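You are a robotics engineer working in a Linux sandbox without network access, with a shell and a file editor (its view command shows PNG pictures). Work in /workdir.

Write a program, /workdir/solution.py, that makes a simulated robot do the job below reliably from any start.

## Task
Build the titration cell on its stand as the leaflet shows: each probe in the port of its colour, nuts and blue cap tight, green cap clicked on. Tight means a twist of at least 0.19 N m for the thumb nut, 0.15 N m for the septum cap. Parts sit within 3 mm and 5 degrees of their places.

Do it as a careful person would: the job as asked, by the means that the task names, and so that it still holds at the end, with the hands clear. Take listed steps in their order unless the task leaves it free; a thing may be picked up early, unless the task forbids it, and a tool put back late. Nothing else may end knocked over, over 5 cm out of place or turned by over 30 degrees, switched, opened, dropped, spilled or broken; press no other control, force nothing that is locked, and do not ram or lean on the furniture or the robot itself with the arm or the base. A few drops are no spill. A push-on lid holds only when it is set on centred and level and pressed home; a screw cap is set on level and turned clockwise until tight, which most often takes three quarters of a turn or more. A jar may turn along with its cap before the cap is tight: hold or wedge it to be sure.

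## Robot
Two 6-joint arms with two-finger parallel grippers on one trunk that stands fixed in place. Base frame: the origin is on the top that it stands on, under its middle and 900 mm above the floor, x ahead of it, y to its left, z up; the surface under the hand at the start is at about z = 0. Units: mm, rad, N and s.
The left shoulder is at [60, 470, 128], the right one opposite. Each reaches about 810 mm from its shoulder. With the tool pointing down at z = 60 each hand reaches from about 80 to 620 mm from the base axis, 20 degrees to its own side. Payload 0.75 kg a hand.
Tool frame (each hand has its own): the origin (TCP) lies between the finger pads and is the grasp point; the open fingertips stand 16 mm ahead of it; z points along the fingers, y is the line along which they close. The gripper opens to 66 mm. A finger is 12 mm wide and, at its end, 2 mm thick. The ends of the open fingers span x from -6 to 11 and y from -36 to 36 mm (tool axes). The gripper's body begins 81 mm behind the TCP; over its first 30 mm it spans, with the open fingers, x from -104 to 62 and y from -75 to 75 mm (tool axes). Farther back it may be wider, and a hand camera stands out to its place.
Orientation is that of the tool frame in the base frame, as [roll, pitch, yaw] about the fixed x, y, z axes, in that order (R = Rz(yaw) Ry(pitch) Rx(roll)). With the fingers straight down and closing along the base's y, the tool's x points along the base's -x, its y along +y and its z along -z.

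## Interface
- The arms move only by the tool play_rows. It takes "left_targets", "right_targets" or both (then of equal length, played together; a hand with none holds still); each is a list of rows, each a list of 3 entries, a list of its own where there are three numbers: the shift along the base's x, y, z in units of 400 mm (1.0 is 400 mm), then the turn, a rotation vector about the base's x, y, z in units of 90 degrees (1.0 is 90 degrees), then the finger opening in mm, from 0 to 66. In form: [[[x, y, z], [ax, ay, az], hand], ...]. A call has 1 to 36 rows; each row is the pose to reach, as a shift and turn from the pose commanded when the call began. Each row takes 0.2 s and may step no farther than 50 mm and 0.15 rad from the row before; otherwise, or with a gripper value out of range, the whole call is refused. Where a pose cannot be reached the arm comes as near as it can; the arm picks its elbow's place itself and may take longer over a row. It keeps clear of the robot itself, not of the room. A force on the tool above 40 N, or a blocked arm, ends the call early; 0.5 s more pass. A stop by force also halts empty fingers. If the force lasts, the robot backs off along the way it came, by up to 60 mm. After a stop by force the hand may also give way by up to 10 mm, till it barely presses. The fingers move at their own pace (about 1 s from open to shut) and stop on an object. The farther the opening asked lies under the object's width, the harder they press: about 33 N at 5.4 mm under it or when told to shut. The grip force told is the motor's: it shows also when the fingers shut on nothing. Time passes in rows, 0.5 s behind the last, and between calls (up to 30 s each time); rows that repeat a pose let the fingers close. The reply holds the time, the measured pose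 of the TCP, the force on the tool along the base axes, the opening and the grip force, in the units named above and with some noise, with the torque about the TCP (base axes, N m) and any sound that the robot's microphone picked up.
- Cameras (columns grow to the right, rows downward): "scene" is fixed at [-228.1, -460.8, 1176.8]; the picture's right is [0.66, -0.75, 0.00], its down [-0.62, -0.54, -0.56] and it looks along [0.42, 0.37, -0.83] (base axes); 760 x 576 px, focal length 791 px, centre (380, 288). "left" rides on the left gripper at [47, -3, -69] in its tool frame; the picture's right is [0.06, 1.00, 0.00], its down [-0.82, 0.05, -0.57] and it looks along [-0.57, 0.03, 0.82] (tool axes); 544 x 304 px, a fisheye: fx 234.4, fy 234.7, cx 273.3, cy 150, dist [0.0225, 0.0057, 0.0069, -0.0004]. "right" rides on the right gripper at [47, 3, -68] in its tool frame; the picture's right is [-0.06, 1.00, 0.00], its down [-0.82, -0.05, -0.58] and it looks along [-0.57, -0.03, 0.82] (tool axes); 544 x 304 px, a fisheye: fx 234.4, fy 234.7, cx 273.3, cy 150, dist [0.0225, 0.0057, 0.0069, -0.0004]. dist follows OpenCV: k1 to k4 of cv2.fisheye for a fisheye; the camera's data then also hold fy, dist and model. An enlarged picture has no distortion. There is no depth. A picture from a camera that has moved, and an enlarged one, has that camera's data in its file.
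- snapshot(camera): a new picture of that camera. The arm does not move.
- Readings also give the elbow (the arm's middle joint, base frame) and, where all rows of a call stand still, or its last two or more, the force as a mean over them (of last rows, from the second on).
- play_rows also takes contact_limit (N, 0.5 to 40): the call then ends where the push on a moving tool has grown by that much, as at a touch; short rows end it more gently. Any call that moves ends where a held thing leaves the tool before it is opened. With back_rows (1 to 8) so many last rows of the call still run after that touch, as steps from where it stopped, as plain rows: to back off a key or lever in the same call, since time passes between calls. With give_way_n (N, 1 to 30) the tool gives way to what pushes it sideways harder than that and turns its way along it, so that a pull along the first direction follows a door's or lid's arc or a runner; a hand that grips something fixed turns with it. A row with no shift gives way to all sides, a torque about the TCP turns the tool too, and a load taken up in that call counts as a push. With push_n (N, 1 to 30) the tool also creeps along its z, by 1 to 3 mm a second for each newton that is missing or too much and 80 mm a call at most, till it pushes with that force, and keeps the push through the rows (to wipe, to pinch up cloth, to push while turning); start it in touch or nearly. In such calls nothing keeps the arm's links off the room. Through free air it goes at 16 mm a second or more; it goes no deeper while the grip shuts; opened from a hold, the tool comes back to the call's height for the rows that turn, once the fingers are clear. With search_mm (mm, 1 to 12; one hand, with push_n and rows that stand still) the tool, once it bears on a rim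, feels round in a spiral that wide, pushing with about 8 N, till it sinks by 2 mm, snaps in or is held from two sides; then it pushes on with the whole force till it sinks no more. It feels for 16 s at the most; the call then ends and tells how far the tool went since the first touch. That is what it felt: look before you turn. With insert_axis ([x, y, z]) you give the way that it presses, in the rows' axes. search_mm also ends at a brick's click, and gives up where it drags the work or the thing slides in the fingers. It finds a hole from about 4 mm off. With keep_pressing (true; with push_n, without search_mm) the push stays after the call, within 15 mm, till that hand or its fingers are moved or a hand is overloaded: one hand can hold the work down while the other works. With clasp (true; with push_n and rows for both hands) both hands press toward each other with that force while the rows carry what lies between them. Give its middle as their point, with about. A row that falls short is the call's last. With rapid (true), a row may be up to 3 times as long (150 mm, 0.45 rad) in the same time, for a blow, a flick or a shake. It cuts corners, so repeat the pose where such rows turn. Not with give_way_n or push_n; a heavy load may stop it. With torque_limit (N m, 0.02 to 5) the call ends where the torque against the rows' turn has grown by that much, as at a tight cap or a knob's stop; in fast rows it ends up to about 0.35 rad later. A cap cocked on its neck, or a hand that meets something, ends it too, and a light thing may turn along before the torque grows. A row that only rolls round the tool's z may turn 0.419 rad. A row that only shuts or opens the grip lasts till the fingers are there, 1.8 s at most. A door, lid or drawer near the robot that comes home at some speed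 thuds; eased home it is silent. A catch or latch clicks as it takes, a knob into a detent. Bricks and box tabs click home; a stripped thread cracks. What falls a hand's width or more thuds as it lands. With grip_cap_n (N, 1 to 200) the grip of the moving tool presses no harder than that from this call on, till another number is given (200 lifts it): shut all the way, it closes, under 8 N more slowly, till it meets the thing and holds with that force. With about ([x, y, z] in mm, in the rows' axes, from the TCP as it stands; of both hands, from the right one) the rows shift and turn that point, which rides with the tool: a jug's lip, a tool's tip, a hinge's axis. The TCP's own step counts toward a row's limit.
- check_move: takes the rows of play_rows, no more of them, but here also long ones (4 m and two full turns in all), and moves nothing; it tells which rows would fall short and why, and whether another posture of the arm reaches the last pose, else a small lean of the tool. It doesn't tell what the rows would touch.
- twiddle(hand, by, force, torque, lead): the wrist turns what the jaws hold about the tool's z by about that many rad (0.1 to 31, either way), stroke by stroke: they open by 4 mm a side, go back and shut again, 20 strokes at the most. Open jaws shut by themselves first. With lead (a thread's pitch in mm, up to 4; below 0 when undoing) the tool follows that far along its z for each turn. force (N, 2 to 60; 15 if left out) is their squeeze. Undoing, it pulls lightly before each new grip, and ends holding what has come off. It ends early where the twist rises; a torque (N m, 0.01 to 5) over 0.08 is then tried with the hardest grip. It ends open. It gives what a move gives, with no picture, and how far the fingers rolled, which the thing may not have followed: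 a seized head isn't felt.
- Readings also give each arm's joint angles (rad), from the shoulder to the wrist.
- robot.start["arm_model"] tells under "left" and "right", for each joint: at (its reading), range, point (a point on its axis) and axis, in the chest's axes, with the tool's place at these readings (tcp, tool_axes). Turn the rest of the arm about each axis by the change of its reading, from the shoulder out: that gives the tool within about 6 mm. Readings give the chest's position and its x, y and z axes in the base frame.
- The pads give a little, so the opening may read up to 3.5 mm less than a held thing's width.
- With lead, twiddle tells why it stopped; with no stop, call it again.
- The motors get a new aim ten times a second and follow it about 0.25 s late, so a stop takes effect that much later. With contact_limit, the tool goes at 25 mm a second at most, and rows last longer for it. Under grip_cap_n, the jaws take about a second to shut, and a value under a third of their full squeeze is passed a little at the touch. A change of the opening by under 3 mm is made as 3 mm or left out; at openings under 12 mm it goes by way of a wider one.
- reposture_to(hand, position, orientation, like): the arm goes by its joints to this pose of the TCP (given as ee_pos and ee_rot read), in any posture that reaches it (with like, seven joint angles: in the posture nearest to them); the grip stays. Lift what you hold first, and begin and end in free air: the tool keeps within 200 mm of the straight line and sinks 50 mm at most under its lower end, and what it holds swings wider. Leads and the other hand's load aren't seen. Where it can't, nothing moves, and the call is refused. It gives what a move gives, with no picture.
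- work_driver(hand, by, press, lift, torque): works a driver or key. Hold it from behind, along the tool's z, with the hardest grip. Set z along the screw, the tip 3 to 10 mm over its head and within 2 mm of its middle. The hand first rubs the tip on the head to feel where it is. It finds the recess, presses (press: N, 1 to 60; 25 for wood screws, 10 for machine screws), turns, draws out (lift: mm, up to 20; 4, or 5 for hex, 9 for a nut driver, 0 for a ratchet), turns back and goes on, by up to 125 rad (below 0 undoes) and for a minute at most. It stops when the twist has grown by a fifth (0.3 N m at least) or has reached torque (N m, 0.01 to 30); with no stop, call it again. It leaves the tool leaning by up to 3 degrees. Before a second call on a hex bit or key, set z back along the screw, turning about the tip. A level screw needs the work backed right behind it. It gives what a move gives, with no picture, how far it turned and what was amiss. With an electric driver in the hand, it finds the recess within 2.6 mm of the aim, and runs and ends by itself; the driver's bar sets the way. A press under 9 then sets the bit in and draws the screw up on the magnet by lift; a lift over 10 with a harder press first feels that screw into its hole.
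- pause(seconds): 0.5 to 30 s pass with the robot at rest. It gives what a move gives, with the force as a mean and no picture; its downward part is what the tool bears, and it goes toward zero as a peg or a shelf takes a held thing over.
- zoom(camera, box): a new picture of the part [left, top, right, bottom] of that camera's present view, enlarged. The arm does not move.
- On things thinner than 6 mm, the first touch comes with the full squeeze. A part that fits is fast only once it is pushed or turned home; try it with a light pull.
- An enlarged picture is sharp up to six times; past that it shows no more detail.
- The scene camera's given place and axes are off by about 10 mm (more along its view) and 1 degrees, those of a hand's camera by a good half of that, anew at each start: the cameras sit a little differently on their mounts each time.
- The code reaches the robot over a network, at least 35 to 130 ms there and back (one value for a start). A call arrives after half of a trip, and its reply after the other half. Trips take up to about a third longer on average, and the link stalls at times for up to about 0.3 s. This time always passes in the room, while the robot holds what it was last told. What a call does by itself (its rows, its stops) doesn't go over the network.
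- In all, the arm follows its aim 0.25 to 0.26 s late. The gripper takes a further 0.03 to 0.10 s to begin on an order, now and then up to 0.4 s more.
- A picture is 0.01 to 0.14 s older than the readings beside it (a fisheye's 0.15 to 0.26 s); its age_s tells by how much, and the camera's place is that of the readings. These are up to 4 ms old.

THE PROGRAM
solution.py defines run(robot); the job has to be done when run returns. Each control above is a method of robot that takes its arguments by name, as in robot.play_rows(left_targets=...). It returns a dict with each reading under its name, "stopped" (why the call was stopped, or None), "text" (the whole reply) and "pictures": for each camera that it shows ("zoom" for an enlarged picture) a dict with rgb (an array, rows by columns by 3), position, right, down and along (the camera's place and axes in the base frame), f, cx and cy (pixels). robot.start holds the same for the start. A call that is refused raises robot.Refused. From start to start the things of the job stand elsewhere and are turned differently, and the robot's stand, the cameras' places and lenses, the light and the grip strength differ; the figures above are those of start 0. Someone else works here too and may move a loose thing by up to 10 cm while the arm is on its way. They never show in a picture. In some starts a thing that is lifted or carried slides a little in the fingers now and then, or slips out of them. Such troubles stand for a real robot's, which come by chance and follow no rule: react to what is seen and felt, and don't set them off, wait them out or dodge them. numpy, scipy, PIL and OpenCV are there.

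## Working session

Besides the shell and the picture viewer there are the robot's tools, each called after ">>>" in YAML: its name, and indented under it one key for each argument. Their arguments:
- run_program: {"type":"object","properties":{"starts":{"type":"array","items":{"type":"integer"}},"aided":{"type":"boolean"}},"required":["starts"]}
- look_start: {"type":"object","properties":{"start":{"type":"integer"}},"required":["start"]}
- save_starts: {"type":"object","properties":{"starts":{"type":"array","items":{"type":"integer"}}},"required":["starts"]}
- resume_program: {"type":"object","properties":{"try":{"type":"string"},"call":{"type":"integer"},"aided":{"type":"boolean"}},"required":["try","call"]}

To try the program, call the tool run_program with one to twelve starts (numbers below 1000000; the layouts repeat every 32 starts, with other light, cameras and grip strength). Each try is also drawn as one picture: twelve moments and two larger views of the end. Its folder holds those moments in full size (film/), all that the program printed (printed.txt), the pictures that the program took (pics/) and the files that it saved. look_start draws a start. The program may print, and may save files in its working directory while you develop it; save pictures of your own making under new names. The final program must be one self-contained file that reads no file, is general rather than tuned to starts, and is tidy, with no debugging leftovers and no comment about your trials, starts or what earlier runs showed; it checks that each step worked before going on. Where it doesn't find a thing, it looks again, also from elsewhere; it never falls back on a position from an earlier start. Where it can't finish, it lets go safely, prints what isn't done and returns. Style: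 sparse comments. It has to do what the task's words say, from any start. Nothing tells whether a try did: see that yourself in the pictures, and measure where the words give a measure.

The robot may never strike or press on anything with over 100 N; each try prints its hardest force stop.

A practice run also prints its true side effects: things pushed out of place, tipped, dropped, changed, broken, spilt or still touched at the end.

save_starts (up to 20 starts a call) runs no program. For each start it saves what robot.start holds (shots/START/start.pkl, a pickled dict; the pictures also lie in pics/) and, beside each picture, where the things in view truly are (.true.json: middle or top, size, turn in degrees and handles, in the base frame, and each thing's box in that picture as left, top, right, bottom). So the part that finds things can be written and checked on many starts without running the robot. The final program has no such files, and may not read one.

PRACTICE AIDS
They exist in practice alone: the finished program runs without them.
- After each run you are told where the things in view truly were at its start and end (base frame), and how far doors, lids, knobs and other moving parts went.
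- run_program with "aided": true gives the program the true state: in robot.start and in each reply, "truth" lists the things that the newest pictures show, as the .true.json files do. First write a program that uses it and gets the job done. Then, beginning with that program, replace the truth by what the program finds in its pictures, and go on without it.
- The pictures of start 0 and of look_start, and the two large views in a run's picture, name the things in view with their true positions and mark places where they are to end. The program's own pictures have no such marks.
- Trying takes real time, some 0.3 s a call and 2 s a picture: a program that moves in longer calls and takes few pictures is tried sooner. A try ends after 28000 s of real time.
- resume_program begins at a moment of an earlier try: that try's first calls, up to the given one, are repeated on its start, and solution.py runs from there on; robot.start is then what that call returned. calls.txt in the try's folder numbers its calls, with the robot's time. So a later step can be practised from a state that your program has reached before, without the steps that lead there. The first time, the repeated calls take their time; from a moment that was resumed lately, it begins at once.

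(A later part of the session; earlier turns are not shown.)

```bash
cd /workdir; cat src/50_job.py; cat src/90_run.py
```

```text
# ---------------------------------------------------------------- looking

Sight = namedtuple("Sight", "seen missed")
WIDE = [100, 0, 444, 150]
TILES = [[x, y, x + 380, y + 288] for x, y in ((90, 30), (330, 130), (60, 200), (290, 288))]
# Views of the table from a hand: radius, bearing, height, tilt and roll.
OUTLOOKS = [(280, 10, 315, 0, 40), (450, -5, 340, 30, 0), (320, -35, 315, 0, -70),
            (450, -40, 340, 30, 0), (450, -72, 340, 25, 0), (300, -70, 315, 0, 70)]
PARKED = 240, 60, 315


def outlook(side, radius, bearing, z, tilt=0, roll=0):
    return posture(side, radius, bearing * DEG * SIDES[side], z, tilt * DEG, roll * DEG * SIDES[side])


def box_of(thing, T=None, grow=0.0):
    corners = thing.shape.corners
    return carry(thing.T if T is None else T, list(product(*zip(corners.min(0) - grow, corners.max(0) + grow))))


def cells_around(place):
    return np.array([(place[0] + x, place[1] + y, 0) for x in (-45, 45) for y in (-45, 45)])


class Lookout:
    """Takes pictures and moves the arms through free air."""

    def __init__(self, robot):
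        self.robot, self.world = robot, World()
        self.arms = {side: Arm(robot, limb) for side, limb in self.world.limbs.items()}
        self.lenses, self.chance = robot.start["pictures"], np.random.default_rng(0)

    def look(self, source, box=None):
        """Takes a picture and tells which known things it shows, or fails to show, in their places."""
        world = self.world
        if box is None:
            world.take_in(source, self.robot.snapshot(camera=source)["pictures"][source])
        else:
            world.take_in(source, self.robot.zoom(camera=source, box=box)["pictures"]["zoom"])
        if source in self.arms and not self.arms[source].held:
            world.see_fingers()
        matches = world.track_all().items()
        return Sight({thing for thing, match in matches if match.seen},
                     {thing for thing, match in matches if match.missed})

    def look_at(self, source, *points):
        lens, scene = self.lenses[source], source == "scene"
        points = carry(inv((self.world.scene if scene else self.world.limbs[source].mount).T), np.vstack(points))
        angle = np.arccos(unit(points)[:, 2:])
        uv = unit(points[:, :2]) * (np.tan(angle) if scene else angle) * lens["f"] + (lens["cx"], lens["cy"])
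        bounds = np.array([(0, 0), (760, 576)] if scene else [(80, 0), (464, 220)])
        half = np.clip(np.ptp(uv, axis=0) / 2 + 8, 50, np.ptp(bounds, axis=0) / 2)
        middle = np.clip((uv.min(0) + uv.max(0)) / 2, bounds[0] + half, bounds[1] - half)
        return self.look(source, [int(v) for v in (*(middle - half), *(middle + half))])

    def travel(self, arm, goal, opening=None):
        """Goes to a posture, once the other arm is out of the way."""
        for other in self.arms.values():
            if other is not arm:
                self.park(other)
        self.go(arm, goal, opening or arm.opening)

    def go(self, arm, goal, opening):
        arm.withdraw()
        other = next(other.limb for other in self.arms.values() if other is not arm)
        room, load = Room(self.world, arm.side, {arm.held: None}, other.bodies() + [(finger_shapes(66), other.T)]), None
        if arm.held:
            load = with_margin(carry(arm.held.local, arm.held.shape.surface(8)))
        way = room.route(arm.limb.angles, goal, max(opening, arm.limb.width), load)
        arm.opening = opening
        arm.go(*way)

    def park(self, arm):
        goal = outlook(arm.side, *PARKED)
        if joint_travel(arm.limb.angles, goal) > 100:
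            self.go(arm, goal, arm.opening)

    def survey(self):
        """Finds all things and, from seeing them with each hand, the errors of the arms."""
        world = self.world
        for side, arm in self.arms.items():
            arm.shift(EZ * (315 - arm.limb.T[2, 3]), step=30)
            arm.go(outlook(side, 280, -20, 315), outlook(side, *PARKED))
        for box in [None] + TILES:
            self.look("scene", box)
            world.discover_all()
        for side, arm in self.arms.items():
            for view in OUTLOOKS:
                arm.go(outlook(side, *view))
                self.look(side, WIDE)
                world.discover_all()
            arm.go(outlook(side, *PARKED))
        self.look("scene")
        world.discover_all()
        views = self.views(TABLE.mean(0))
        while not world.is_surveyed() and next(views, None):
            world.discover_all(credit=2)

    def check_table(self):
        """Notices things that someone has moved."""
        for thing in self.look("scene").missed:
            if thing.parent is GROUND and thing not in self.look_at("scene", box_of(thing, grow=110)).seen:
                self.world.discover(thing, cells_around(thing.middle))

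    def views(self, place):
        """Takes one picture after another, first of the surroundings of a place and then of all."""
        yield self.look_at("scene", place + circle(170, 0, n=8))
        for side in sorted(SIDES, key=lambda side: reach(side, place)):
            arm = self.arms[side]
            goals = [outlook(side, *view + self.chance.uniform(-1, 1, 5) * (20, 4, 15, 6, 50)) for view in OUTLOOKS]
            for goal in sorted(filter(arm.limb.allows, goals), key=lambda q: norm(chain(side, q)[-1, :3, 3] - place)):
                with suppress(Trouble):
                    self.travel(arm, goal)
                    yield self.look(side, WIDE)
            self.park(arm)
            for box in TILES:
                yield self.look("scene", box)

    def find(self, thing):
        """Searches for a thing that is not where it was."""
        world, doubt = self.world, spread(2, 8 * (thing.shape.turn > 0), 1.5, 3)
        world.declare(thing, False)
        thing.attach(GROUND)
        thing.tilt = 0
        for _ in self.views(thing.middle):
            if world.recover(thing, thing.haunts.items(), doubt) or thing.kind not in SLOTS and world.discover(thing):
                return
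        raise Trouble(f"the {thing.kind} cannot be found")

    def sight(self, arm, thing):
        """Looks at a thing with the hand's camera; it, or what it stands on, may have been moved meanwhile."""
        tips = carry(arm.limb.tool.T, [(0, y * (arm.limb.width / 2 + 14), z) for y in (-1, 1) for z in (TIP, -10)])
        for grow in (8, 25, 40):
            sight = self.look_at(arm.side, box_of(thing, grow=grow), tips)
            if self.world.reconsider(thing):
                raise Trouble(f"the {thing.kind} does not lie as it seemed to")
            if thing in sight.seen or thing.kind == "glass" and thing.fitted:
                return
            suspect = thing if self.world.marker(thing.base) in sight.seen else thing.base
            suspect.unsettle()
        if thing.parent is GROUND and thing in self.look_at("scene", box_of(thing, grow=60)).seen:
            return
        self.find(suspect)
        raise Trouble(f"the {thing.kind} was not where it had been")

    def locate_stand(self, arm):
        """Measures anew where the stand is, with the scene camera and a hand's."""
        stand = self.world["stand"]
        marker = self.world.marker(stand)
        for _ in range(3):
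            sights = [self.look_at(source, box_of(stand, grow=30)) for source in ("scene", arm.side)]
            if any(marker in sight.seen for sight in sights):
                return
            stand.unsettle()
        self.find(stand)


# ---------------------------------------------------------------- handling parts

# How a part may have swivelled between the fingertips.
PIVOTS = [np.eye(4)] + [pose(8 * EZ, axis * angle * DEG) @ pose(-8 * EZ)
                        for axis in (EX, EY) for angle in (-30, -20, -10, 10, 20, 30)]


class Hands(Lookout):
    def settle(self, arm, part, goal, within, any_yaw=False):
        """Steers part, a pose in the tool frame, till it is sideways within so many mm of the goal."""
        for upward in (1.6, 2, 2.4, 2.8):
            arm.steer(part, goal, any_yaw=any_yaw)
            miss = pose_miss(arm.limb.tool.T @ part, goal)
            if norm(miss[3:5]) < within and abs(miss[5]) < upward:
                return
        if norm(miss[3:]) > 8:
            raise Trouble("the hand does not get to its place")

    def approach(self, arm, thing, plan):
        """Brings the open fingers round a thing."""
        def above():
            room = room_for(self.world, arm.side, thing, thing.parent)
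            return room.some_stance([thing.T @ grip], hold.opening, hold.lift).above

        hold, grip = plan.hold, plan.grip
        self.travel(arm, above(), hold.opening)
        self.sight(arm, thing)
        if joint_travel(arm.limb.angles, above()) > 45:
            raise Trouble(f"the {thing.kind} was not where it had been")
        arm.exit = EZ, (thing.T @ grip)[:3, 3] + EZ * hold.lift
        hover = min(thing.shape.height - hold.tips, 24) + 9
        arm.steer(inv(grip), pose(EZ * hover) @ thing.T, any_yaw=False, step=14)
        self.sight(arm, thing)
        if norm((arm.limb.tool.T - thing.T @ grip)[:2, 3]) > 16:
            raise Trouble(f"the {thing.kind} was not where it had been")
        self.settle(arm, inv(grip), thing.T, 1.0)

    def pick(self, arm, thing, plan):
        self.approach(arm, thing, plan)
        arm.relax()
        if not arm.pinch(plan.hold):
            thing.unsettle()
            raise Trouble(f"the fingers missed the {thing.kind}")
        if thing.parent is GROUND:
            thing.origin = thing.T
        thing.attach(arm.limb.tool)
        if plan.hold.leans[1:]:
            thing.loosen(spread(4, 12 * (thing.shape.turn > 0), 2, 1))
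        thing.loosen(spread(2.5, 2, 1, 1) if plan.hold.wall else spread(1, 3 * (thing.shape.turn > 0), .8, .5))
        arm.held, arm.held_width = thing, arm.limb.width

    def watch(self, arm, seat, source):
        """Measures where the held part sits in the fingers and where its seat is."""
        thing, base = arm.held, seat.parent.base
        thing.loosen(spread(.3, .2, .2, .2))
        for grow in (0, 12, 24):
            grow += 20 * (source == "scene")
            sight = self.look_at(source, box_of(thing, grow=grow + 6), box_of(thing, seat.T, grow + 22))
            astray = base and self.world.marker(base) in sight.missed
            if not astray and (source == "scene" or thing not in sight.missed):
                return
            if astray:
                base.unsettle()
            else:
                guesses = [(thing.parent, pivot @ thing.local) for pivot in PIVOTS]
                self.world.recover(thing, guesses, spread(4, 5 * (thing.shape.turn > 0), 4, 3))
        if astray:
            self.locate_stand(arm)

    def insert(self, arm, seat, hold):
        """Carries the held part to its seat and gets it past the mouth."""
        def goal(height):
            return seat.parent.T @ seat.local(height) @ turn

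        def lower(*heights, **more):
            arm.steer(thing.local, *map(goal, heights), any_yaw=any_yaw, **more)

        def entered():
            return not seat.mouth or thing.snapped or seat.offset(thing)[2] < seat.inside

        thing = arm.held
        any_yaw, turns = not (seat.keyed or seat.sunk), seat.turns(inv(thing.local))
        arm.withdraw()
        self.check_table()
        for _ in range(3):
            stance = room_for(self.world, arm.side, thing, seat.parent).some_stance(
                [seat.T @ turn @ inv(thing.local) for turn in turns], hold.width + hold.release, seat.column)
            turn, before = turns[stance.index], seat.T[:3, 3]
            self.travel(arm, stance.above)
            self.watch(arm, seat, arm.side)
            tilt, aside, _ = seat.offset(thing)
            if norm(seat.T[:3, 3] - before) < 12 and aside < 20 and tilt < 9 * DEG:
                break
        if seat.parent is not GROUND:
            thing.haunts[seat.parent] = seat.local() @ turn
        arm.exit = EZ, arm.limb.tool.T[:3, 3]
        if seat.column > seat.mouth + 50:
            lower(seat.column - 5, 85 if seat.sunk else seat.mouth + 28, step=16)
            self.watch(arm, seat, arm.side)
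        for _ in range(3):
            lower(seat.mouth + 9)
            self.watch(arm, seat, "scene")
            self.watch(arm, seat, arm.side)
            self.settle(arm, thing.local, goal(seat.mouth + 3.5), .6, any_yaw)
            with suppress(Stopped):
                lower(max(seat.inside - 3.5, -1), step=4, touch=True)
            if not entered():
                arm.press(arm.limb.angles, seat.push)
            if not (entered() or seat.glass):
                arm.feel_for_hole(8)
            if entered():
                return
            arm.shift(EZ * 10)
            thing.loosen(spread(2, 1 - any_yaw, 1, 1))
            seat.parent.base.loosen(spread(0, .5, 1, 0))
        raise Trouble(f"the {thing.kind} does not go in")

    def place(self, arm, seat, hold):
        """Sets the held part into its seat, presses it home and lets go of it."""
        thing = arm.held
        if seat.glass or not seat.guides(thing):
            self.insert(arm, seat, hold)
        if seat.offset(thing)[2] > seat.slack + 1:
            with suppress(Stopped):
                arm.shift(-EZ * seat.offset(thing)[2], step=5, touch=True, contact_limit=20)
        start = arm.limb.angles
        if seat.push:
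            arm.press(start, seat.push)
        if seat.snaps and not thing.snapped:
            arm.press(start, 32)
        high = max(seat.offset(thing)[2] - 1, 0)
        arm.relax()
        arm.held = None
        thing.attach(seat.parent)
        arm.set_opening(hold.width + hold.release)
        if seat.parent is GROUND:
            thing.reset(GROUND, pose((*thing.T[:2, 3], seat.T[2, 3]), EZ * yaw_of(thing.T)),
                        spread(.5, 8 * (thing.shape.turn > 0), 2.5, .5))
        else:
            thing.reset(seat.parent, pose(seat.local(high / 2)[:3, 3], EZ * yaw_of(thing.local)),
                        spread(min(.8 + high, 4), 3 * (thing.shape.turn > 0), seat.play, 1 + high))
        if seat.glass:
            seat.glass.loosen(spread(0, 0, 1.2, 0))
        if seat.sunk:
            arm.exit_along_fingers(hold.lift)

    def inspect(self, arm, thing):
        """Looks how a part sits that has been let go. Glass hardly shows, nor does what lies in it."""
        arm.withdraw()
        for _ in range(3):
            sights = [self.look_at(source, box_of(thing, grow=30)) for source in (arm.side, "scene")]
            cocked = thing.kind == "seal ring" and thing in sights[0].missed
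            if any(thing in sight.seen for sight in sights) and not cocked or thing.kind in ("glass", "cross"):
                return
            thing.loosen(spread(2, 0, 1.5, 4))
        if all(thing in sight.missed for sight in sights):
            self.find(thing)

    def put_away(self, arm, hold):
        """Sets the held part down in its slot of the rack, or on a free spot of the table."""
        thing = arm.held
        if thing.kind in SLOTS:
            seats = [slot_seat(self.world, thing.kind, thing.haunts[self.world["rack"]])] * 2
        else:
            spots = sorted(free_spots(self.world, thing, []),
                           key=lambda spot: max(reach(arm.side, spot[0]), 450) - 2 * min(spot[1], 70))
            seats = [Seat(thing.kind, GROUND, T, column=hold.lift, push=0)
                     for T in [thing.origin] + [pose(place) for place, _ in spots[:300:10]]]
        for seat in seats:
            if arm.held:
                with suppress(Trouble):
                    self.place(arm, seat, hold)

    def let_go(self, arm):
        """Lowers the held part onto whatever is below it and opens the fingers."""
        thing = arm.held
        with suppress(Stopped):
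            arm.shift(-EZ * carry(thing.T, thing.shape.corners)[:, 2].min(), touch=True, contact_limit=20)
        arm.relax()
        arm.held, arm.exit = None, (EZ, arm.limb.tool.T[:3, 3] + EZ * 80)
        thing.attach(GROUND)
        arm.set_opening(arm.limb.width + 10)

    def set_upright(self, thing):
        """Turns a toppled part toward upright and sets it down on a free spot."""
        plan, above, tilt = plan_righting(self.world, thing)
        arm = self.arms[plan.side]
        self.pick(arm, thing, plan)
        try:
            self.travel(arm, above)
        finally:
            if arm.held:
                self.let_go(arm)
        place, yaw = thing.middle * (1, 1, 0), np.arctan2(-thing.T[0, 1], thing.T[1, 1])
        height, doubt = self.world.ground_at(thing, place)
        thing.tilt = tilt
        thing.reset(GROUND, pose(place + EZ * height, EZ * yaw), doubt + spread(0, 12 * (tilt > 0), 4, 0))

    def transfer(self, thing, seat, plan):
        """Takes a thing to a seat; if that fails, it is put away again."""
        arm = self.arms[plan.side]
        try:
            self.pick(arm, thing, plan)
            self.place(arm, seat, plan.hold)
        except Trouble:
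            if arm.held:
                self.put_away(arm, plan.hold)
            raise
        if thing.fitted and not seat.thread:
            self.inspect(arm, thing)

    def turn(self, thing, thread, turns, easy=0.0):
        """Screws a nut or cap down by so many turns or till it is tight. Returns whether it is."""
        if not thing.fitted:
            raise Trouble(f"the {thing.kind} has come off")
        plan = plan_turn(self.world, thing)
        arm = self.arms[plan.side]
        if arm.exit is None or norm(pose_miss(arm.limb.tool.T, thing.T @ plan.grip)[3:]) > 2.5 \
                or angle_between(arm.limb.tool.T[:3, 2], -thing.T[:3, 2]) > 2 * DEG:
            self.approach(arm, thing, plan)
        try:
            went, tight = arm.screw(plan.hold, thread, turns * 2 * np.pi, easy * 2 * np.pi)
        except Trouble:
            arm.set_opening(plan.hold.opening)
            arm.withdraw()
            raise
        thing.local = thing.local @ pose(-EZ * thread.pitch * went / (2 * np.pi))
        thing.loosen(spread(0, 0, 0, .8))
        thing.base.loosen(spread(0, 3, 2, 0))
        arm.withdraw()
        self.locate_stand(arm)
        return tight

    def pull(self, drag):
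        """Draws the stand over the table by one of its rods."""
        def foot():
            return pose(carry(stand.T, drag.rod))

        stand = self.world["stand"]
        shift, plan = plan_pull(self.world, drag.rod, drag.shift) or (None, None)
        if not plan:
            raise Trouble("there is no room to pull the stand")
        arm, before = self.arms[plan.side], foot()
        stance = Room(self.world, arm.side).some_stance([foot() @ plan.grip], ROD.opening, ROD.lift, slant=True)
        self.travel(arm, stance.above, ROD.opening)
        self.locate_stand(arm)
        if norm(foot() - before) > 12:
            raise Trouble("the stand was not where it had been")
        arm.exit_along_fingers(0)
        arm.steer(np.eye(4), backed(foot() @ plan.grip, 25, True), any_yaw=False)
        self.look_at(arm.side, box_of(stand))
        self.settle(arm, np.eye(4), foot() @ plan.grip, 1.5)
        if not arm.pinch(ROD):
            raise Trouble("the fingers missed the rod")
        start = arm.limb.tool.T[:3, 3]
        with suppress(Stopped):
            arm.haul(pulled(arm.side, foot(), shift) @ plan.grip, (6, 9, 12), 7)
        shift = (arm.limb.tool.T[:3, 3] - start) * (1, 1, 0)
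        stand.reset(GROUND, trail(stand.T, drag.rod, shift, 200), spread(.15, 12, 14, .2))
        arm.relax()
        arm.set_opening(ROD.opening)
        arm.exit_along_fingers(ROD.lift)
        arm.withdraw()
        self.locate_stand(arm)

    def slide(self, goal):
        """Slides the rack over the table by its bar."""
        rack, plan = self.world["rack"], plan_bar(self.world, goal)
        if not plan:
            raise Trouble("there is no room to slide the rack")
        arm = self.arms[plan.side]
        self.approach(arm, rack, plan)
        if not arm.pinch(BAR):
            raise Trouble("the fingers missed the rack")
        held = inv(arm.limb.tool.T) @ rack.T
        with suppress(Stopped):
            arm.haul(goal @ inv(held), (1.5, 3.5), 1.5)
        arm.relax()
        T = arm.limb.tool.T @ held
        rack.reset(GROUND, pose((*T[:2, 3], 0), EZ * yaw_of(T)), spread(.15, 3, 5, .2))
        arm.set_opening(BAR.opening)
        arm.exit = EZ, arm.limb.tool.T[:3, 3] + EZ * BAR.lift
        arm.withdraw()
        self.sight(arm, rack)


# ---------------------------------------------------------------- the job

class Job(Hands):
    def __init__(self, robot):
        super().__init__(robot)
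        self.seats = seats(self.world)
        self.todo = list(self.seats)

    def persist(self, step, tries):
        """Repeats a step till it tells that it is done."""
        reason = "a step has failed again and again"
        for _ in range(tries):
            try:
                if step():
                    return
            except Trouble as trouble:
                reason = trouble
                if any(arm.held for arm in self.arms.values()):
                    break
        raise Trouble(reason)

    def need(self, *things):
        """Makes sure that things are found and stand upright."""
        for thing in things:
            if not thing.known:
                self.find(thing)
            while thing.tilt:
                self.set_upright(thing)

    def clear_way(self, mover, drag):
        for thing in drag.blocking:
            self.need(thing)
            avoid = [(mover.shape, T) for T in drag.swept]
            move = plan_relay(self.world, thing, drag.swept[0][:3, 3], avoid=avoid)
            if not move:
                raise Trouble(f"the {thing.kind} cannot be cleared out of the {mover.kind}'s way")
            self.transfer(thing, *move)

    def bring_stand(self):
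        """Pulls the stand, while it is empty, to where an upright hand can turn its nuts."""
        stand = self.world["stand"]
        self.need(stand, self.world["rack"])
        drag = site_room(self.world, stand.T) < 4 and plan_drag(self.world)
        if drag:
            self.clear_way(stand, drag)
            self.pull(drag)
        return not drag

    def bring_rack(self):
        """Slides the rack to where one hand can take each probe to its port."""
        rack = self.world["rack"]
        self.need(self.world["stand"], rack)
        drag = plan_slide(self.world, [seat.kind for seat in self.todo if seat.kind in SLOTS])
        if drag:
            self.clear_way(rack, drag)
            rack.origin = rack.T if rack.origin is None else rack.origin
            self.slide(drag.swept[0])
        return not drag

    def rack_in_place(self):
        rack = self.world["rack"]
        return rack.origin is None or norm(pose_miss(rack.T, rack.origin) * (0, 0, 120, 1, 1, 0)) < 22

    def return_rack(self):
        rack = self.world["rack"]
        if not self.rack_in_place():
            self.need(rack)
            self.slide(rack.origin)
        return self.rack_in_place()

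    def fit(self, seat):
        """Brings a part to its seat and takes it again, twice at most, if it does not sit right.
        A nut or cap is screwed down, short of tight."""
        def step():
            self.need(seat.parent.base, thing.base, thing)
            if not thing.fitted:
                move = plan_move(self.world, thing, seat, plans)
                if not move:
                    self.check_table()
                    self.find(thing)
                    raise Trouble(f"no arm can bring the {thing.kind} to its place")
                plans.append(move[1])
                self.transfer(thing, *move)
            elif not seat.has(thing):
                hold = plans[-1].hold
                retakes.append(plans[-1]._replace(hold=replace(hold, spare=hold.release + 1)))
                self.transfer(thing, seat, retakes[-1])
            if seat.thread and seat.has(thing):
                self.turn(thing, seat.thread, seat.thread.turns, seat.thread.turns - .6)
            nearly = thing.fitted and seat.offset(thing)[2] < seat.slack + 2 and not seat.snaps
            return seat.has(thing) or nearly and len(retakes) > 1

        thing = min((t for t in self.world.things if t.kind == seat.kind and not t.fitted),
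                    key=lambda t: (not t.known, norm(t.middle - seat.T[:3, 3])))
        plans, retakes = [], []
        self.persist(step, 10)
        return thing

    def fasten(self, last, thread):
        """Tightens all of a kind in turn, once the last is on, so that the head stays level."""
        others = [thing for thing in self.world.things if thing.kind == last.kind and thing is not last]
        if all(thing.fitted for thing in others):
            for thing in [last] + others + [last] * bool(others):
                self.persist(lambda: self.turn(thing, thread, 2.5), 7)

    def build(self):
        while self.todo:
            waiting = [seat for seat in self.todo if seat.kind in SLOTS]
            seat = self.todo[0]
            if seat is self.seats[0]:
                self.persist(self.bring_stand, 16)
            if seat in waiting:
                self.persist(self.bring_rack, 6)
                seat = plan_order(self.world, waiting)[0]
            thing = self.fit(seat)
            if seat.thread:
                self.fasten(thing, seat.thread)
            self.todo.remove(seat)

    def finish(self):
        """Lets go, puts the rack back, takes the hands away, and returns what is not done."""
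        for arm in self.arms.values():
            with suppress(Trouble):
                if arm.held:
                    self.let_go(arm)
        with suppress(Trouble):
            self.persist(self.return_rack, 5)
        for arm in self.arms.values():
            with suppress(Trouble):
                self.park(arm)
        loose = [thing.kind for thing in self.world.things if not thing.fitted]
        left = [seat.kind for seat in self.seats if seat in self.todo or seat.kind in loose]
        return left + ["putting the rack back"] * (not self.rack_in_place())
def run(robot):
    job = Job(robot)
    try:
        job.survey()
        job.build()
    except (Trouble, robot.Refused) as trouble:
        print("Stopped:", trouble)
    left = job.finish()
    print("Not done: " + ", ".join(left) if left else "The cell is built.")
```

```bash
cd /workdir; cat src/15_parts.py; grep -n "def plan_righting" -A45 src/45_plan.py; ls runs | grep 043; grep -E "ADOPT|RIGHT|rests|trouble|LETGO|PICK|FIND" runs/043_start116/log.txt | cut -c1-220
```

```text
# ---------------------------------------------------------------- the parts

DECK, HEAD_HEIGHT, ROD_TOP, PLATE, RACK_TOP = 36.0, 125.0, 153.0, 14.4, 74.5
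RODS = [polar(66, a * DEG)[:2] for a in (90, 210, 330)]
PORTS = {name: polar(30, a * DEG)[:2] for name, a in
         (("electrode", 45), ("drying tube", 135), ("dosing tip", 225), ("drain tube", 315))}
PORT_MARKS = [mark for at, colour, inner in zip(PORTS.values(), (BLUE, GREEN, YELLOW, RED), (7.5, 8.5, 6, 6))
              for mark in (rim(inner + 4, PLATE, colour, at), rim(inner, PLATE, colour, at, (-1, 0)))]
SLOTS = {"drain tube": (-75, 80, 8), "drying tube": (-25, 80, 61),
         "dosing tip": (25, 80, 8), "electrode": (75, 80, 8)}


def stand_shape():
    solids = [block((-80, 80), (-85, 85), (0, DECK), BEIGE, 3.8),
              lathe([(46.2, DECK), (46.2, DECK + 6)], SLATE, bore=39.2, lip=(0, 2))]
    solids += [lathe([(3, DECK), (3, ROD_TOP - 2), (1.8, ROD_TOP)], STEEL, at) for at in RODS]
    return Shape(solids, turn=2 * np.pi)


def head_shape():
    plan = np.array([carry(rot(a * DEG * EZ), [x, y, 0])[:2] for a in (0, 120, 240)
                     for x, y in ((3.2, 77.6), (-3.2, 77.6), (8.6, 74.4), (-8.6, 74.4), (0, -53))])
    plate = Solid([(x, y, z) for x, y in plan for z in (0, PLATE)], GREY)
    return Shape([plate, drum(10.5, PLATE - 1, 32, .8)], PORT_MARKS, 2 * np.pi)


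def rack_shape():
    legs = [block((x - 3.8, x + 3.8), (60.3, 99.7), (3, 60), GREY) for x in (-101, 101)]
    return Shape([block((-125, 125), (-110, 110), (0, 3), GREY),
                  block((-104.8, 104.8), (60.3, 99.7), (59, RACK_TOP), GREY, 1), *legs], turn=2 * np.pi)


def glass_shape(colour):
    return Shape([lathe([(29.2, 19), (47.2, 40), (47.2, 81.3)], colour),
                  lathe([(29.2, 0), (29.2, 19)], colour)])


def bars(length, width, zs, colour, bevel):
    return [block((-length, length), (-width, width), zs, colour, bevel, rot(EZ * yaw)) for yaw in (0, np.pi / 2)]


def tube_probe(colour):
    return Shape([lathe([(7.05, 66), (7.05, 108.5), (5.55, 110)], colour), drum(2, 0, 66, .5)])


def nut_shape(stub=None):
    return Shape([drum(13.2, 6, 17, .85, SOOT), drum(7, 0, 6, .3, stub)], [rim(3.3, 17, BLACK)])


def drying_tube_shape():
    solids = [lathe([(12.1, 16.2), (12.1, 26.7)], GREEN), lathe([(12.1, 26.7), (12.1, 67)], ORANGE),
              drum(12, 66.8, 71, .1), drum(8.7, 71, 80, .5), drum(6.5, 0, 16, .5)]
    return Shape(solids, [rim(12.1, z, colour, out=(0, 1), faces=((1, 0), (-1, 0)))
                          for z, colour in ((26.7, GREEN), (66.9, ORANGE))])


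SHAPES = {
    "stand": stand_shape(),
    "rack": rack_shape(),
    "head": head_shape(),
    "seal ring": Shape([drum(50, 7, 12, .6, ORANGE, bore=39), drum(42.6, 0, 7, .6, ORANGE, bore=39)]),
    "centring ring": Shape([drum(38.8, 0, 16, 1, BLACK, bore=30.65, lip=(1.45, 1.45))]),
    "glass": glass_shape(GLASS),
    "blue cap": Shape([drum(15.65, 0, 21.2, 1, BLUE)], [rim(5.4, 21.2, BLACK)]),
    "green cap": Shape([lathe([(12, 0), (12.4, .5), (12.4, 13.3), (10.6, 15.1)], GREEN),
                        drum(3, 15, 19, .8, GREEN)]),
    "septum": Shape([drum(9.7, 6.1, 14, .7, RED), drum(6.1, 0, 6.1, 1.1, RED)]),
    "nut": nut_shape(),
    "cross": Shape(bars(18.3, 4.3, (9.5, 11.5), WHITE, .9) + bars(19, 5, (0, 9), None, 1), turn=np.pi / 2),
    "drain tube": tube_probe(RED),
    "dosing tip": tube_probe(YELLOW),
    "electrode": Shape([lathe([(8, 66), (8, 107), (6.9, 108.1)], BLUE), drum(4.8, 108, 118, .8),
                        drum(5, 0, 66, .5)]),
    "drying tube": drying_tube_shape(),
}
# The shapes of small parts by the tilts (degrees) at which they lie when they have toppled.
TOPPLED = {kind: {tilt: (nut_shape(YELLOW) if kind == "nut" else SHAPES[kind]).toppled(tilt) for tilt in tilts}
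           for kind, tilts in (("nut", (47, 90, 180)), ("septum", (58, 90)), ("blue cap", (90,)), ("green cap", (90,)))}
# What a hand's camera sees of the cross on the table and in the glass, and of the glass: its rim or mirroring floor.
CROSS_NEAR = Shape(bars(19, 5, (0, 12), WHITE, 2.8), reverse=.5)
CROSS_TOP = Shape(bars(17.6, 3.6, (10.5, 11), WHITE, .2), trim=lambda p: abs(p[:, :2]).max(1) > 4.4)
GLASS_RIM = Shape([drum(5, 0, 1, .1)], [rim(47.2, 81.3, GLASS * 1.5)])
GLASS_FLOOR = Shape([drum(5, 0, 1, .1)], [rim(26.8, 4, .3 * GREY - BEIGE)])
# The foot of a probe does not show against its port, which has the same colour.
PROBE_TOPS = {kind: Shape(SHAPES[kind].solids, trim=lambda p: p[:, 2] > 84)
              for kind in ("drain tube", "dosing tip", "electrode")}
# From how many sides a body looks alike, and the finer marks that tell these apart.
TELLTALES = {"stand": (4, Shape(SHAPES["stand"].solids[2:])), "head": (3, Shape(SHAPES["head"].solids[1:], PORT_MARKS))}


408:def plan_righting(world, thing):
409-    """How to take a toppled part by its rim, the posture from which to set it down as near to upright as the hand
410-    can tilt, and the tilt at which it then comes to rest."""
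411-    def tool(centre, slope, roll):
412-        return centre @ rot(-EY * slope * DEG) @ DOWN @ rot(EZ * roll) @ pose((-3.2, 0, 6 - TIP))
413-
414-    x, _, z = thing.shape.solids[0].middle
415-    rooms, options = {side: Room(world, side, {thing: None}) for side in SIDES}, []
416-    for side, care, slope, roll in product(SIDES, (1, .4), range(-54, 7, 6), (0, np.pi)):
417-        hold, grip = replace(HOLDS[thing.kind], lift=50, care=care), tool(pose((x, 0, max(z, 10))), slope, roll)
418-        stance = rooms[side].stance([thing.T @ grip], hold.opening, hold.lift, care)
419-        for turn in range(46, min(thing.tilt, 54 - slope) + 1, 4) if stance else ():
420-            cost = stance.cost + 40 * (care < 1) + (slope ** 2 + (slope + turn) ** 2) / 40 + 2 * (thing.tilt - turn)
421-            options.append((Plan(cost, side, hold, slope, grip), roll, turn))
422-    spots = list(free_spots(world, thing, []))
423-    for plan, roll, turn in sorted(options, key=lambda option: option[0].cost):
424-        spots.sort(key=lambda spot: abs(reach(plan.side, spot[0]) - 460) - 3 * min(spot[1], 70))
425-        for place, _ in spots[:60:6]:
426-            tools = [tool(pose(place + 12 * EZ, EZ * yaw * DEG), plan.slope + turn, roll) for yaw in range(0, 360, 15)]
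427-            stance = rooms[plan.side].stance(tools, plan.hold.opening, 50)
428-            if stance:
429-                return plan, stance.above, min((0, *TOPPLED[thing.kind]), key=lambda t: abs(thing.tilt - turn - t))
430-    raise Trouble(f"no arm can set the toppled {thing.kind} upright")
431-
432-
433-def upright_room(world, place):
434-    """By how many mm the better arm can reach past a place with its hand upright above the cell."""
435-    rooms = []
436-    for side, limb in world.limbs.items():
437-        x, y, _ = place - shoulder(side)
438-        radius, waist = np.hypot(x, y), (np.arctan2(y, x) - limb.errors[0]) * SIDES[side]
439-        rooms.append(min(524 - radius, radius - 230, (waist - LOWEST[0] - SPARE[0]) * radius))
440-    return max(rooms)
441-
442-
443-def site_room(world, T):
444-    return min(upright_room(world, place) for place in carry(T, np.c_[RODS + [(0, 0)], np.zeros(4)]))
445-
446-
447-def trail(T, rod, shift, hitch, share=1.0):
448-    """The stand's pose when one rod has been pulled by shift; the rest swings in behind it, as a trailer does."""
449-    ahead = swing(T[:3, :3] @ rod * (1, 1, 0), shift)[2]
450-    turn = ahead - 2 * np.arctan(np.tan(ahead / 2) * np.exp(-norm(shift) * share / hitch))
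451-    return pose(carry(T, rod) + shift * share, EZ * turn) @ rot(log(T)[:3]) @ pose(-rod)
452-
453-
043_start116
043_start123
043_start155
043_start20
043_start27
  7 ADOPT blue cap tilt 0 yaw -0 [367. 138.  11.] true [364. 156.  11.] tilt0 z[0.0, 21.0] est-true [  3.4 -17.6  -0.4]
  7 ADOPT green cap tilt 0 yaw -0 [507. 139.  13.] true [503. 157.  14.] tilt0 z[4.0, 23.0] est-true [  3.9 -18.3  -0.5]
  7 ADOPT nut tilt 0 yaw -0 [ 481. -161.    8.] true [ 479. -141.    9.] tilt0 z[0.0, 17.0] est-true [  2.2 -20.2  -0.5]
  7 ADOPT nut tilt 0 yaw -0 [606. 306.   8.] true [601. 325.   9.] tilt0 z[0.0, 17.0] est-true [  4.9 -18.9  -0.5]
  7 ADOPT nut tilt 0 yaw 0 [607. 112.  10.] true [604. 130.  13.] tilt0 z[4.0, 21.0] est-true [  3.5 -17.5  -2.5]
  8 ADOPT septum tilt 0 yaw -0 [428. -22.   9.] true [412.  10.   8.] tilt58 z[-7.0, 23.0] est-true [ 16.3 -32.1   0.8]
 40 PICK septum right slope 0 [417.   5.   7.]
 43    rests septum {0: 53, 58: 92, 90: 92}
 43 ADOPT septum tilt 90 yaw -87 [416.   7.  11.] true [412.  10.   8.] tilt58 z[-7.0, 23.0] est-true [ 4.2 -3.   3.1]
 43 trouble the septum does not lie as it seemed to
 43 RIGHT septum 90 [416.   7.  11.]
 43 PICK septum right slope -30 [416.   7.  11.]
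 46    rests septum {0: 83, 58: 92, 90: 86}
 46 ADOPT septum tilt 58 yaw -89 [417.   4.  12.] true [412.  10.   8.] tilt58 z[-7.0, 23.0] est-true [ 4.8 -5.8  3.5]
 46 trouble the septum does not lie as it seemed to
 46 RIGHT septum 58 [417.   4.  12.]
 46 PICK septum right slope -24 [417.   4.  12.]
 48 ADOPT septum tilt 0 yaw 0 [416.   4.   8.] true [412.  10.   8.] tilt58 z[-7.0, 23.0] est-true [ 4.5 -6.5  0.4]
 48 trouble the septum does not lie as it seemed to
 48 PICK septum right slope 12 [416.   4.   8.]
```

```bash
cd /workdir; tail -40 runs/043_start116/log.txt | cut -c1-220; cat dev/log.py; cat dev/rc.py; cat dev/rp.py | head -80
```

```text
 36    . play r 15 t104 p [ 157.3 -188.6  311.8] F [1.3 5.8 2.8] Mz 0.00 q-1.20 w 66.10 0.00  
 37    # r f260 fing96/0 blue88/1 sept100/1
 38    . play r 25 t111 p [ 327.7 -442.6  314. ] F [4.6 0.4 4.4] Mz 0.01 q-0.60 w 66.10 0.10  
 39    . play r 26 t117 p [ 182.9 -675.   312.2] F [ 2.2 -3.7  2.1] Mz -0.03 q0.02 w 66.10 0.10  
 40    # s f697 rack100/0 head79/0 elec78/1 drai100/2 dosi97/3 seal96/0 dryi76/0 cent100/0 blue100/0 gree93/0 nut100/0 nut96/0 nut96/0 sept100/0 stan85/1 glas50/0 cros91/0
 40 PICK septum right slope 0 [417.   5.   7.]
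 41    . play r 36 t127 p [438.4 -27.6 106.3] F [-7.8 -8.4 -0.9] Mz 0.00 q2.40 w 40.90 0.10  
 42    . play r 8 t129 p [412.4   3.7  94.8] F [1.1 0.9 0.9] Mz -0.03 q2.49 w 40.90 0.10  
 43    # r f553 fing100/3 rack100/1!(13) sept52/0!(100) cros88/1
 43       septum true [412.  10.   8.] tilt58 z[-7.0, 23.0] est-true [ 4.6 -5.5 -1.2] | stand e [ 4.9 -5.9  0.2]
 43    rests septum {0: 53, 58: 92, 90: 92}
 43 ADOPT septum tilt 90 yaw -87 [416.   7.  11.] true [412.  10.   8.] tilt58 z[-7.0, 23.0] est-true [ 4.2 -3.   3.1]
 43 trouble the septum does not lie as it seemed to
 43 RIGHT septum 90 [416.   7.  11.]
 43 PICK septum right slope -30 [416.   7.  11.]
 44    . play r 17 t134 p [403.    5.6 102.6] F [ 8.1  9.9 -0.8] Mz 0.04 q0.67 w 40.90 0.10  
 45    . play r 22 t139 p [408.3  -0.3  66.1] F [2.1 0.5 1.7] Mz 0.11 q-1.05 w 40.90 0.10  
 46    # r f516 fing71/2 rack100/4 blue93/0 sept71/0
 46       septum true [412.  10.   8.] tilt58 z[-7.0, 23.0] est-true [ 4.7 -3.1  2. ] | stand e [ 4.7 -5.9  0.2]
 46    rests septum {0: 83, 58: 92, 90: 86}
 46 ADOPT septum tilt 58 yaw -89 [417.   4.  12.] true [412.  10.   8.] tilt58 z[-7.0, 23.0] est-true [ 4.8 -5.8  3.5]
 46 trouble the septum does not lie as it seemed to
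 46 RIGHT septum 58 [417.   4.  12.]
 46 PICK septum right slope -24 [417.   4.  12.]
 47    . play r 8 t142 p [411.9   3.   70.3] F [-6.3 -6.6 -1.3] Mz -0.08 q-0.83 w 40.90 0.00  
 48    # r f519 fing88/2 rack100/0 blue98/2 sept100/0
 48       septum true [412.  10.   8.] tilt58 z[-7.0, 23.0] est-true [ 4.8 -5.6  3.4] | stand e [ 4.7 -5.8  0.2]
 48 ADOPT septum tilt 0 yaw 0 [416.   4.   8.] true [412.  10.   8.] tilt58 z[-7.0, 23.0] est-true [ 4.5 -6.5  0.4]
 48 trouble the septum does not lie as it seemed to
 48 PICK septum right slope 12 [416.   4.   8.]
 49    . play r 11 t145 p [414.1   1.7  93.6] F [ 2.4  2.5 -2.8] Mz -0.01 q0.07 w 40.90 0.10  
 50    # r f508 fing94/2 rack100/0 drai100/0!(11) blue93/0 gree95/0 sept95/1
 50       septum true [412.  10.   8.] tilt58 z[-7.0, 23.0] est-true [ 4.4 -5.7 -0.7] | stand e [ 4.8 -5.8  0.2]
 51    . play r 7 t147 p [411.7   3.9  38.6] F [0.6 1.8 2. ] Mz 0.05 q0.05 w 40.90 0.20  
 52    # r f537 fing99/1 sept83/2
 52       septum true [412.  10.   8.] tilt58 z[-7.0, 23.0] est-true [ 4.5 -5.7 -0.5] | stand e [ 4.8 -5.8  0.2]
 53    . play r 4 t148 p [414.3   2.2  22.8] F [0.4 0.4 3.2] Mz 0.02 q0.02 w 40.90 0.10  
 54    . play r 13 t151 p [413.3   2.5  89.9] F [ 0.   1.2 -3.6] Mz -0.03 q0.06 w 40.90 0.00  
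 55    . play r 34 t159 p [ 200.9 -677.7  310.8] F [ 3.4 -4.3  3.1] Mz 0.04 q0.02 w 40.90 0.00  
 56    . play r 7 t161 p [ 182.6 -673.   311.9] F [ 2.9 -3.4  2.9] Mz -0.01 q0.02 w 40.90 0.00  
# ---- development logging
import os, pickle, time, re, traceback
np.set_printoptions(suppress=True, precision=2, linewidth=200)
NAMES={'cell stirrer stand':'stand','centring ring':'centring ring','glass titration cell':'glass','stirring cross':'cross','seal ring':'seal ring','cell head':'head','rubber septum':'septum','drying tube':'drying tube','platinum electrode':'electrode','dosing tip':'dosing tip','drain tube':'drain tube','thumb nut':'nut','septum cap':'blue cap','vent cap':'green cap','probe holder':'rack'}
class D: n=0; truth=[]; f=None; job=None; stop_after=None; resume=None; pic=0; rgb=None; ms=[]; t0=time.time(); calls=[]; focus=None; brief=[]
def note(*a):
    if D.f is None: D.f=open('log.txt','w')
    print('%3d'%D.n,*[('%.2f'%x if isinstance(x,float) else x) for x in a],file=D.f,flush=True)
def tru(th):
    c=[u for u in D.truth if NAMES.get(u['name'])==th.kind]
    if not c: return ''
    u=min(c,key=lambda u:norm(np.array(u['centre'])-th.middle))
    return 'true %s tilt%d z%s est-true %s'%(np.array(u['centre']),u['tilt'],u['foot_top_z'],(th.middle-u['centre']).round(1))
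class Proxy:
    def __init__(s,r): s.r=r; s.start=r.start; s.Refused=r.Refused; D.truth=r.start.get('truth',[])
    def __getattr__(s,name):
        def f(**k):
            D.n+=1; rep=getattr(s.r,name)(**k)
            if rep.get('truth'):
                new=rep['truth']; names={u['name'] for u in new}; D.truth=new+[u for u in D.truth if u['name'] not in names]
            if name in('zoom','snapshot'):
                D.rgb=next(iter(rep['pictures'].values()))['rgb']; D.box=k.get('box')
            else:
                side=k.get('hand') or ('left' if 'left_targets' in k else 'right'); rows=k.get(side+'_targets',[])
                extra=[l for l in rep['text'].split('\n') if not re.match(r'(t|left_.*|right_.*|chest.*|stopped):|\w+ joints allow',l)]
                note('   .',name[:4],side[0],len(rows),'t%.0f'%rep['t'],'p',np.array(rep[side+'_ee_pos']),'F',np.array(rep[side+'_ft_force']),'Mz',rep[side+'_moment'][2],'q%.2f'%rep[side+'_joint angles'][6],'w',rep[side+'_width'],rep[side+'_grasp_force'],rep['stopped'] or '',' | '.join(extra)[:400])
            D.calls.append((name,k,{a:b for a,b in rep.items() if a!='pictures'}))
            return rep
        return f
def wrap_(cls,name,before=None,after=None):
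    old=getattr(cls,name)
    def new(self,*a,**k):
        if before: before(self,*a,**k)
        r=old(self,*a,**k)
        if after: after(self,r,*a,**k)
        return r
    setattr(cls,name,new)
def _tracked(W,ms):
    img=np.ascontiguousarray(D.rgb[...,::-1])
    for m in list(ms.values())+D.ms:
        if m.count<12 or not hasattr(m,'fits') or len(m.fits)!=len(m.points): continue
        for u,f in zip(m.picture.project(m.T,m.points,m.normals)[0],m.fits):
            if (abs(u)<5000).all(): cv2.circle(img,tuple(int(x) for x in np.round(u*16)),10,(0,255,0) if f>.5 else (255,0,255),-1,cv2.LINE_AA,4)
    os.makedirs('ov',exist_ok=True); cv2.putText(img,str(D.n),(3,14),0,.5,(0,0,255),2); cv2.imwrite('ov/%03d.jpg'%D.n,img)
    note('   #',W.source[0],'f%d'%W.picture.f,*['fing%d/%d'%(m.score*100,m.surprise) for m in D.ms],*['%s%d/%d%s'%(t.kind[:4],m.score*100,m.surprise,'' if m.seen else '!(%d)'%(m.shown*100)) for t,m in ms.items() if m.count>=12]); D.ms=[]
    th=D.focus
    if th is not None and th.known:
        s=tru(th)
        if isinstance(th.parent,Frame) and not isinstance(th.parent,Thing) and D.grip is not None: s+=' inhand %s'%(log(D.grip@th.local)*[57,57,57,1,1,1]).round(1)
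        note('     ',th.kind,s, '| stand',tru(W['stand'])[-18:])
wrap_(World,'track_all',after=_tracked)
wrap_(World,'recover',after=lambda W,r,th,*a:note('RECOVER',th.kind,r))
wrap_(World,'see_fingers',after=lambda W,m:D.ms.append(m))
wrap_(World,'discover',after=lambda W,r,th,*a,**k: r and note('found',th.kind,th.middle,tru(th)))
def _pick(J,arm,th,plan): D.focus,D.grip=th,plan.grip; note('PICK',th.kind,arm.side,'slope %d%s'%(plan.slope,'*'*(plan.hold.care<1)),th.middle.round())
wrap_(Hands,'approach',before=_pick)
wrap_(Hands,'place',before=lambda J,arm,seat,hold:note('PLACE',arm.held.kind,seat.T[:3,3]))
wrap_(Hands,'turn',before=lambda J,th,thread,*a:note('TURN',th.kind,*a))
wrap_(Lookout,'find',before=lambda J,th:note('FIND',th.kind))
def _fit(J,seat):
    J.seat=seat
    note('STEP',seat.kind,'real %.0f cpu %.0f'%(time.time()-D.t0,time.process_time()))
    _save(J)
    if D.stop_after is not None and len(J.todo)<=D.stop_after: raise Trouble('dev stop')
def _save(J):
    pickle.dump(D.calls,open('calls.pkl','wb'))
    keep=J.robot,J.lenses,J.world.picture; J.robot=J.world.picture=None; J.lenses={k:{a:v[a] for a in('f','cx','cy')} for k,v in J.lenses.items()}
    for a in J.arms.values(): a.robot=None
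    import sys,io
    class P(pickle.Pickler):
        def persistent_id(s,o):
            if o is GROUND: return 'GROUND'
            if isinstance(o,type) and globals().get(o.__name__) is o: return o.__name__
    with open('ck_%03d.pkl'%D.n,'wb') as f: P(f).dump(J)
    J.robot,J.lenses,J.world.picture=keep
    for a in J.arms.values(): a.robot=J.robot
wrap_(Job,'fit',before=_fit)
for _n in('bring_stand','bring_rack','return_rack'): wrap_(Job,_n,before=lambda J,*a,**k:_save(J))
wrap_(Hands,'slide',before=lambda J,g:(setattr(D,'W',J.world),note('SLIDE',(g-J.world['rack'].T)[:2,3])))
wrap_(Arm,'haul',before=lambda a,g,*k:note('HAUL',pose_miss(a.limb.tool.T,g)[3:],tru(D.W['stand'])),after=lambda a,r,g,*k:note('HAULED',pose_miss(a.limb.tool.T,g)[3:],tru(D.W['stand'])))
wrap_(Hands,'pull',before=lambda J,d:setattr(D,'W',J.world))
def _trouble(self,*a): Exception.__init__(self,*a); note('trouble',*a)
Trouble.__init__=_trouble
def _place(J,arm,seat,hold): D.seat=seat; D.arm=arm
wrap_(Hands,'place',before=_place)
def _off(tag):
    return lambda arm,*a,**k: arm.held and note(tag,D.seat.offset(arm.held)[2])
wrap_(Arm,'press',before=_off('entered'))
wrap_(Arm,'feel_for_hole',before=_off('FEEL'),after=lambda a,r,n:_off('entered')(a))
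wrap_(Arm,'relax',before=_off('seated'))
def _look(J,r,*a,**k): D.sights=getattr(D,'sights',[])[-1:]+[r]
wrap_(Lookout,'look',after=_look)
wrap_(Hands,'inspect',after=lambda J,r,arm,th:note('ended',[(th in s.seen,th in s.missed) for s in D.sights],log(inv(J.seat.local())@th.local)*(57,57,57,1,1,1)))
wrap_(Arm,'screw',after=lambda a,r,*k:note('turned',r[0]/2/np.pi,r[1]))
_plan_drag=plan_drag
def plan_drag(W,*a):
    d=_plan_drag(W,*a); st=W['stand']
    if d: note('DRAG',d.rod[:2].round(),d.shift[:2],[t.kind for t in d.blocking],st.T[:2,3].round(),round(yaw_of(st.T)/DEG))
    return d
_oldfit=Job.fit
def _skipfit(J,seat):
    try: return _oldfit(J,seat)
    except Trouble as t:
        note('SKIPPED',seat.kind,t)
        if not getattr(D,'skip',0) or any(a.held for a in J.arms.values()) or 'dev stop' in str(t) or seat.thread: raise
Job.fit=_skipfit
def load_job(path,robot):
    class U(pickle.Unpickler):
        def persistent_load(s,i): return globals()[i]
    J=U(open(path,'rb')).load(); J.robot=robot; J.world.source=None
    for a in J.arms.values(): a.robot=robot
    for t in J.world.things: vars(t).setdefault('tilt',0)
    J.seats=seats(J.world); J.todo=[next(n for n in J.seats if n.kind==s.kind and norm(n.nominal[:2,3]-vars(s).get('local',vars(s).get('nominal'))[:2,3])<1) for s in J.todo]
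    return J
_run=run
def run(robot):
    robot=Proxy(robot)
    try:
        if D.resume:
            D.n=int(D.resume.split('_')[-1][:-4]); J=load_job(D.resume,robot)
            try:
                J.build()
            except Trouble as t: print('Stopped:',t)
            print('left',J.finish())
        else: _run(robot)
    except Exception: note(traceback.format_exc()); print(traceback.format_exc()[-600:])
    print('calls',D.n,'cpu %.0f real %.0f'%(time.process_time(),time.time()-D.t0),*D.brief)
    pickle.dump(D.calls,open('calls.pkl','wb'))
_Find=Find
def Find(score,match,T,tilt,doubt):
    D.finds[tilt]=max(D.finds.get(tilt,0),round(score*100)); return _Find(score,match,T,tilt,doubt)
wrap_(World,'best_find',before=lambda W,*a:setattr(D,'finds',{}),after=lambda W,r,th,*a:(len(D.finds)>1 and (r or sys._getframe(2).f_code.co_name=='reconsider')) and note('   rests',th.kind,D.finds))
import sys
wrap_(World,'adopt',after=lambda W,r,th,f:note('ADOPT',th.kind,'tilt',th.tilt,'yaw %.0f'%(yaw_of(th.T)/DEG),th.middle.round(),tru(th)) if th.kind in TOPPLED else None)
wrap_(Hands,'set_upright',before=lambda J,th:(_save(J),note('RIGHT',th.kind,th.tilt,th.middle.round())),after=lambda J,r,th:note('RIGHTED',th.kind,th.tilt,th.middle.round()))
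wrap_(Hands,'let_go',before=lambda J,arm:(setattr(D,'seat',Seat('nut',GROUND,np.eye(4))),note('LETGO',arm.held.middle.round(1),'hand tilt %.0f'%(angle_between(arm.limb.tool.T[:3,2],-EZ)/DEG),arm.limb.angles)))
"""rc.py RUN..: scores of upright and toppled guesses at the close looks of logged runs."""
from rp import *
import re,time,textwrap
def piece(f,start,end):
    s=open('/workdir/src/'+f).read(); a=s.index(start); return textwrap.dedent(s[a:s.index(end,a)])
def patch(ns):
    exec(piece('10_shapes.py','    def toppled','[edges], 2')+'[edges], 2 * np.pi * (tilt < 180))',ns); ns['Shape'].toppled=ns['toppled']
    exec(piece('15_parts.py','def nut_shape','def drying'),ns); exec(piece('15_parts.py','TOPPLED =','# What a hand'),ns)
    exec(piece('35_world.py','Find =','class World'),ns)
    exec(piece('35_world.py','    def best_find','    def adopt').replace('> .88','> 9').replace('return max((','return finds; max(('),ns)
    old=ns['Lookout'].look_at
    def look_at(J,source,*p):
        r=old(J,source,*p); fr=sys._getframe(1); th=fr.f_locals.get('thing')
        if fr.f_code.co_name=='sight' and source!='scene' and th.kind in ns['TOPPLED'] and th.parent is ns['GROUND']:
            t=time.time(); F=ns['best_find'](J.world,th,th.shape,[(th.middle*(1,1,0),0)],2.5)
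            best={}
            for f in F: best[f.tilt]=max(best.get(f.tilt,0),f.score)
            m=max(v for k,v in best.items() if k)
            print(RUN,ns['D'].n,th.kind,'shown %.2f'%F[0].match.shown,{k:round(v*100) for k,v in best.items()},'%.1fs'%(time.time()-t),'FALSE' if m>max(best[0],.72) and best[0]<=.88 else 'near' if m>best[0]-.06 and m>.68 else '',flush=True)
        return r
    ns['Lookout'].look_at=look_at
for RUN in sys.argv[1:]:
    cks=sorted(int(f[-8:-4].strip('_')) for f in glob.glob('/workdir/runs/%s/ck_*.pkl'%RUN))
    log=open('/workdir/runs/%s/log.txt'%RUN).read()
    for n,k in re.findall(r'(\d+) STEP (nut|septum|blue cap|green cap)',log):
        ends=[int(m) for m in re.findall(r'(\d+) PLACE '+k,log) if int(m)>int(n)]
        if ends:
            try: replay(RUN,int(n),lambda *a:None,ends[0],patch)
            except AssertionError as e: print('mismatch',RUN,n,e)
"""Offline replay of a run folder with its own solution.py, from a checkpoint."""
import pickle,json,glob,os,sys,cv2,numpy as np,tempfile,types
sys.path.insert(0,'/workdir')
from mont import mont
class End(BaseException): pass
def files(run):
    folder='/workdir/runs/'+run; calls=pickle.load(open(folder+'/calls.pkl','rb'))
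    fs=sorted([f for f in glob.glob(folder+'/pics/*.png') if int(os.path.basename(f).split('_')[0])>0],key=lambda f:int(os.path.basename(f).split('_')[0]))
    idx=[n for n,c in enumerate(calls,1) if c[0] in('zoom','snapshot')]
    assert len(fs)==len(idx),(len(fs),len(idx))
    return calls,dict(zip(idx,fs))
def picture(f):
    d=json.load(open(f[:-4]+'.json')); d['rgb']=cv2.imread(f)[...,::-1].copy(); return d
def replay(run,ck,hook,upto=10**9,patch=None):
    """hook(ns,job,n) is called before each call n+1, that is after call n has been digested."""
    folder='/workdir/runs/'+run; calls,pics=files(run); os.chdir(tempfile.mkdtemp())
    mod=types.ModuleType('solution'); sys.modules['solution']=mod; ns=mod.__dict__
    exec(compile(open(folder+'/solution.py').read(),'solution','exec'),ns); ns['_save']=lambda J:None
    if patch: patch(ns)
    D=ns['D']; D.n=ck; box={}
    class R:
        start={'truth':[]}; Refused=type('Refused',(Exception,),{})
        def __getattr__(s,name):
            def f(**k):
                n=D.n; hook(ns,box['J'],n-1)
                if n>min(upto,len(calls)): raise End
                c=calls[n-1]; assert c[0]==name,(n,name,c[0]); rep=dict(c[2])
                if n in pics: rep['pictures']={'zoom' if name=='zoom' else k['camera']:picture(pics[n])}
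                return rep
            return f
    box['J']=ns['load_job']('%s/ck_%03d.pkl'%(folder,ck),ns['Proxy'](R()))
    try: getattr(box['J'],'work',box['J'].build)()
    except End: pass
    return ns,box['J']
```

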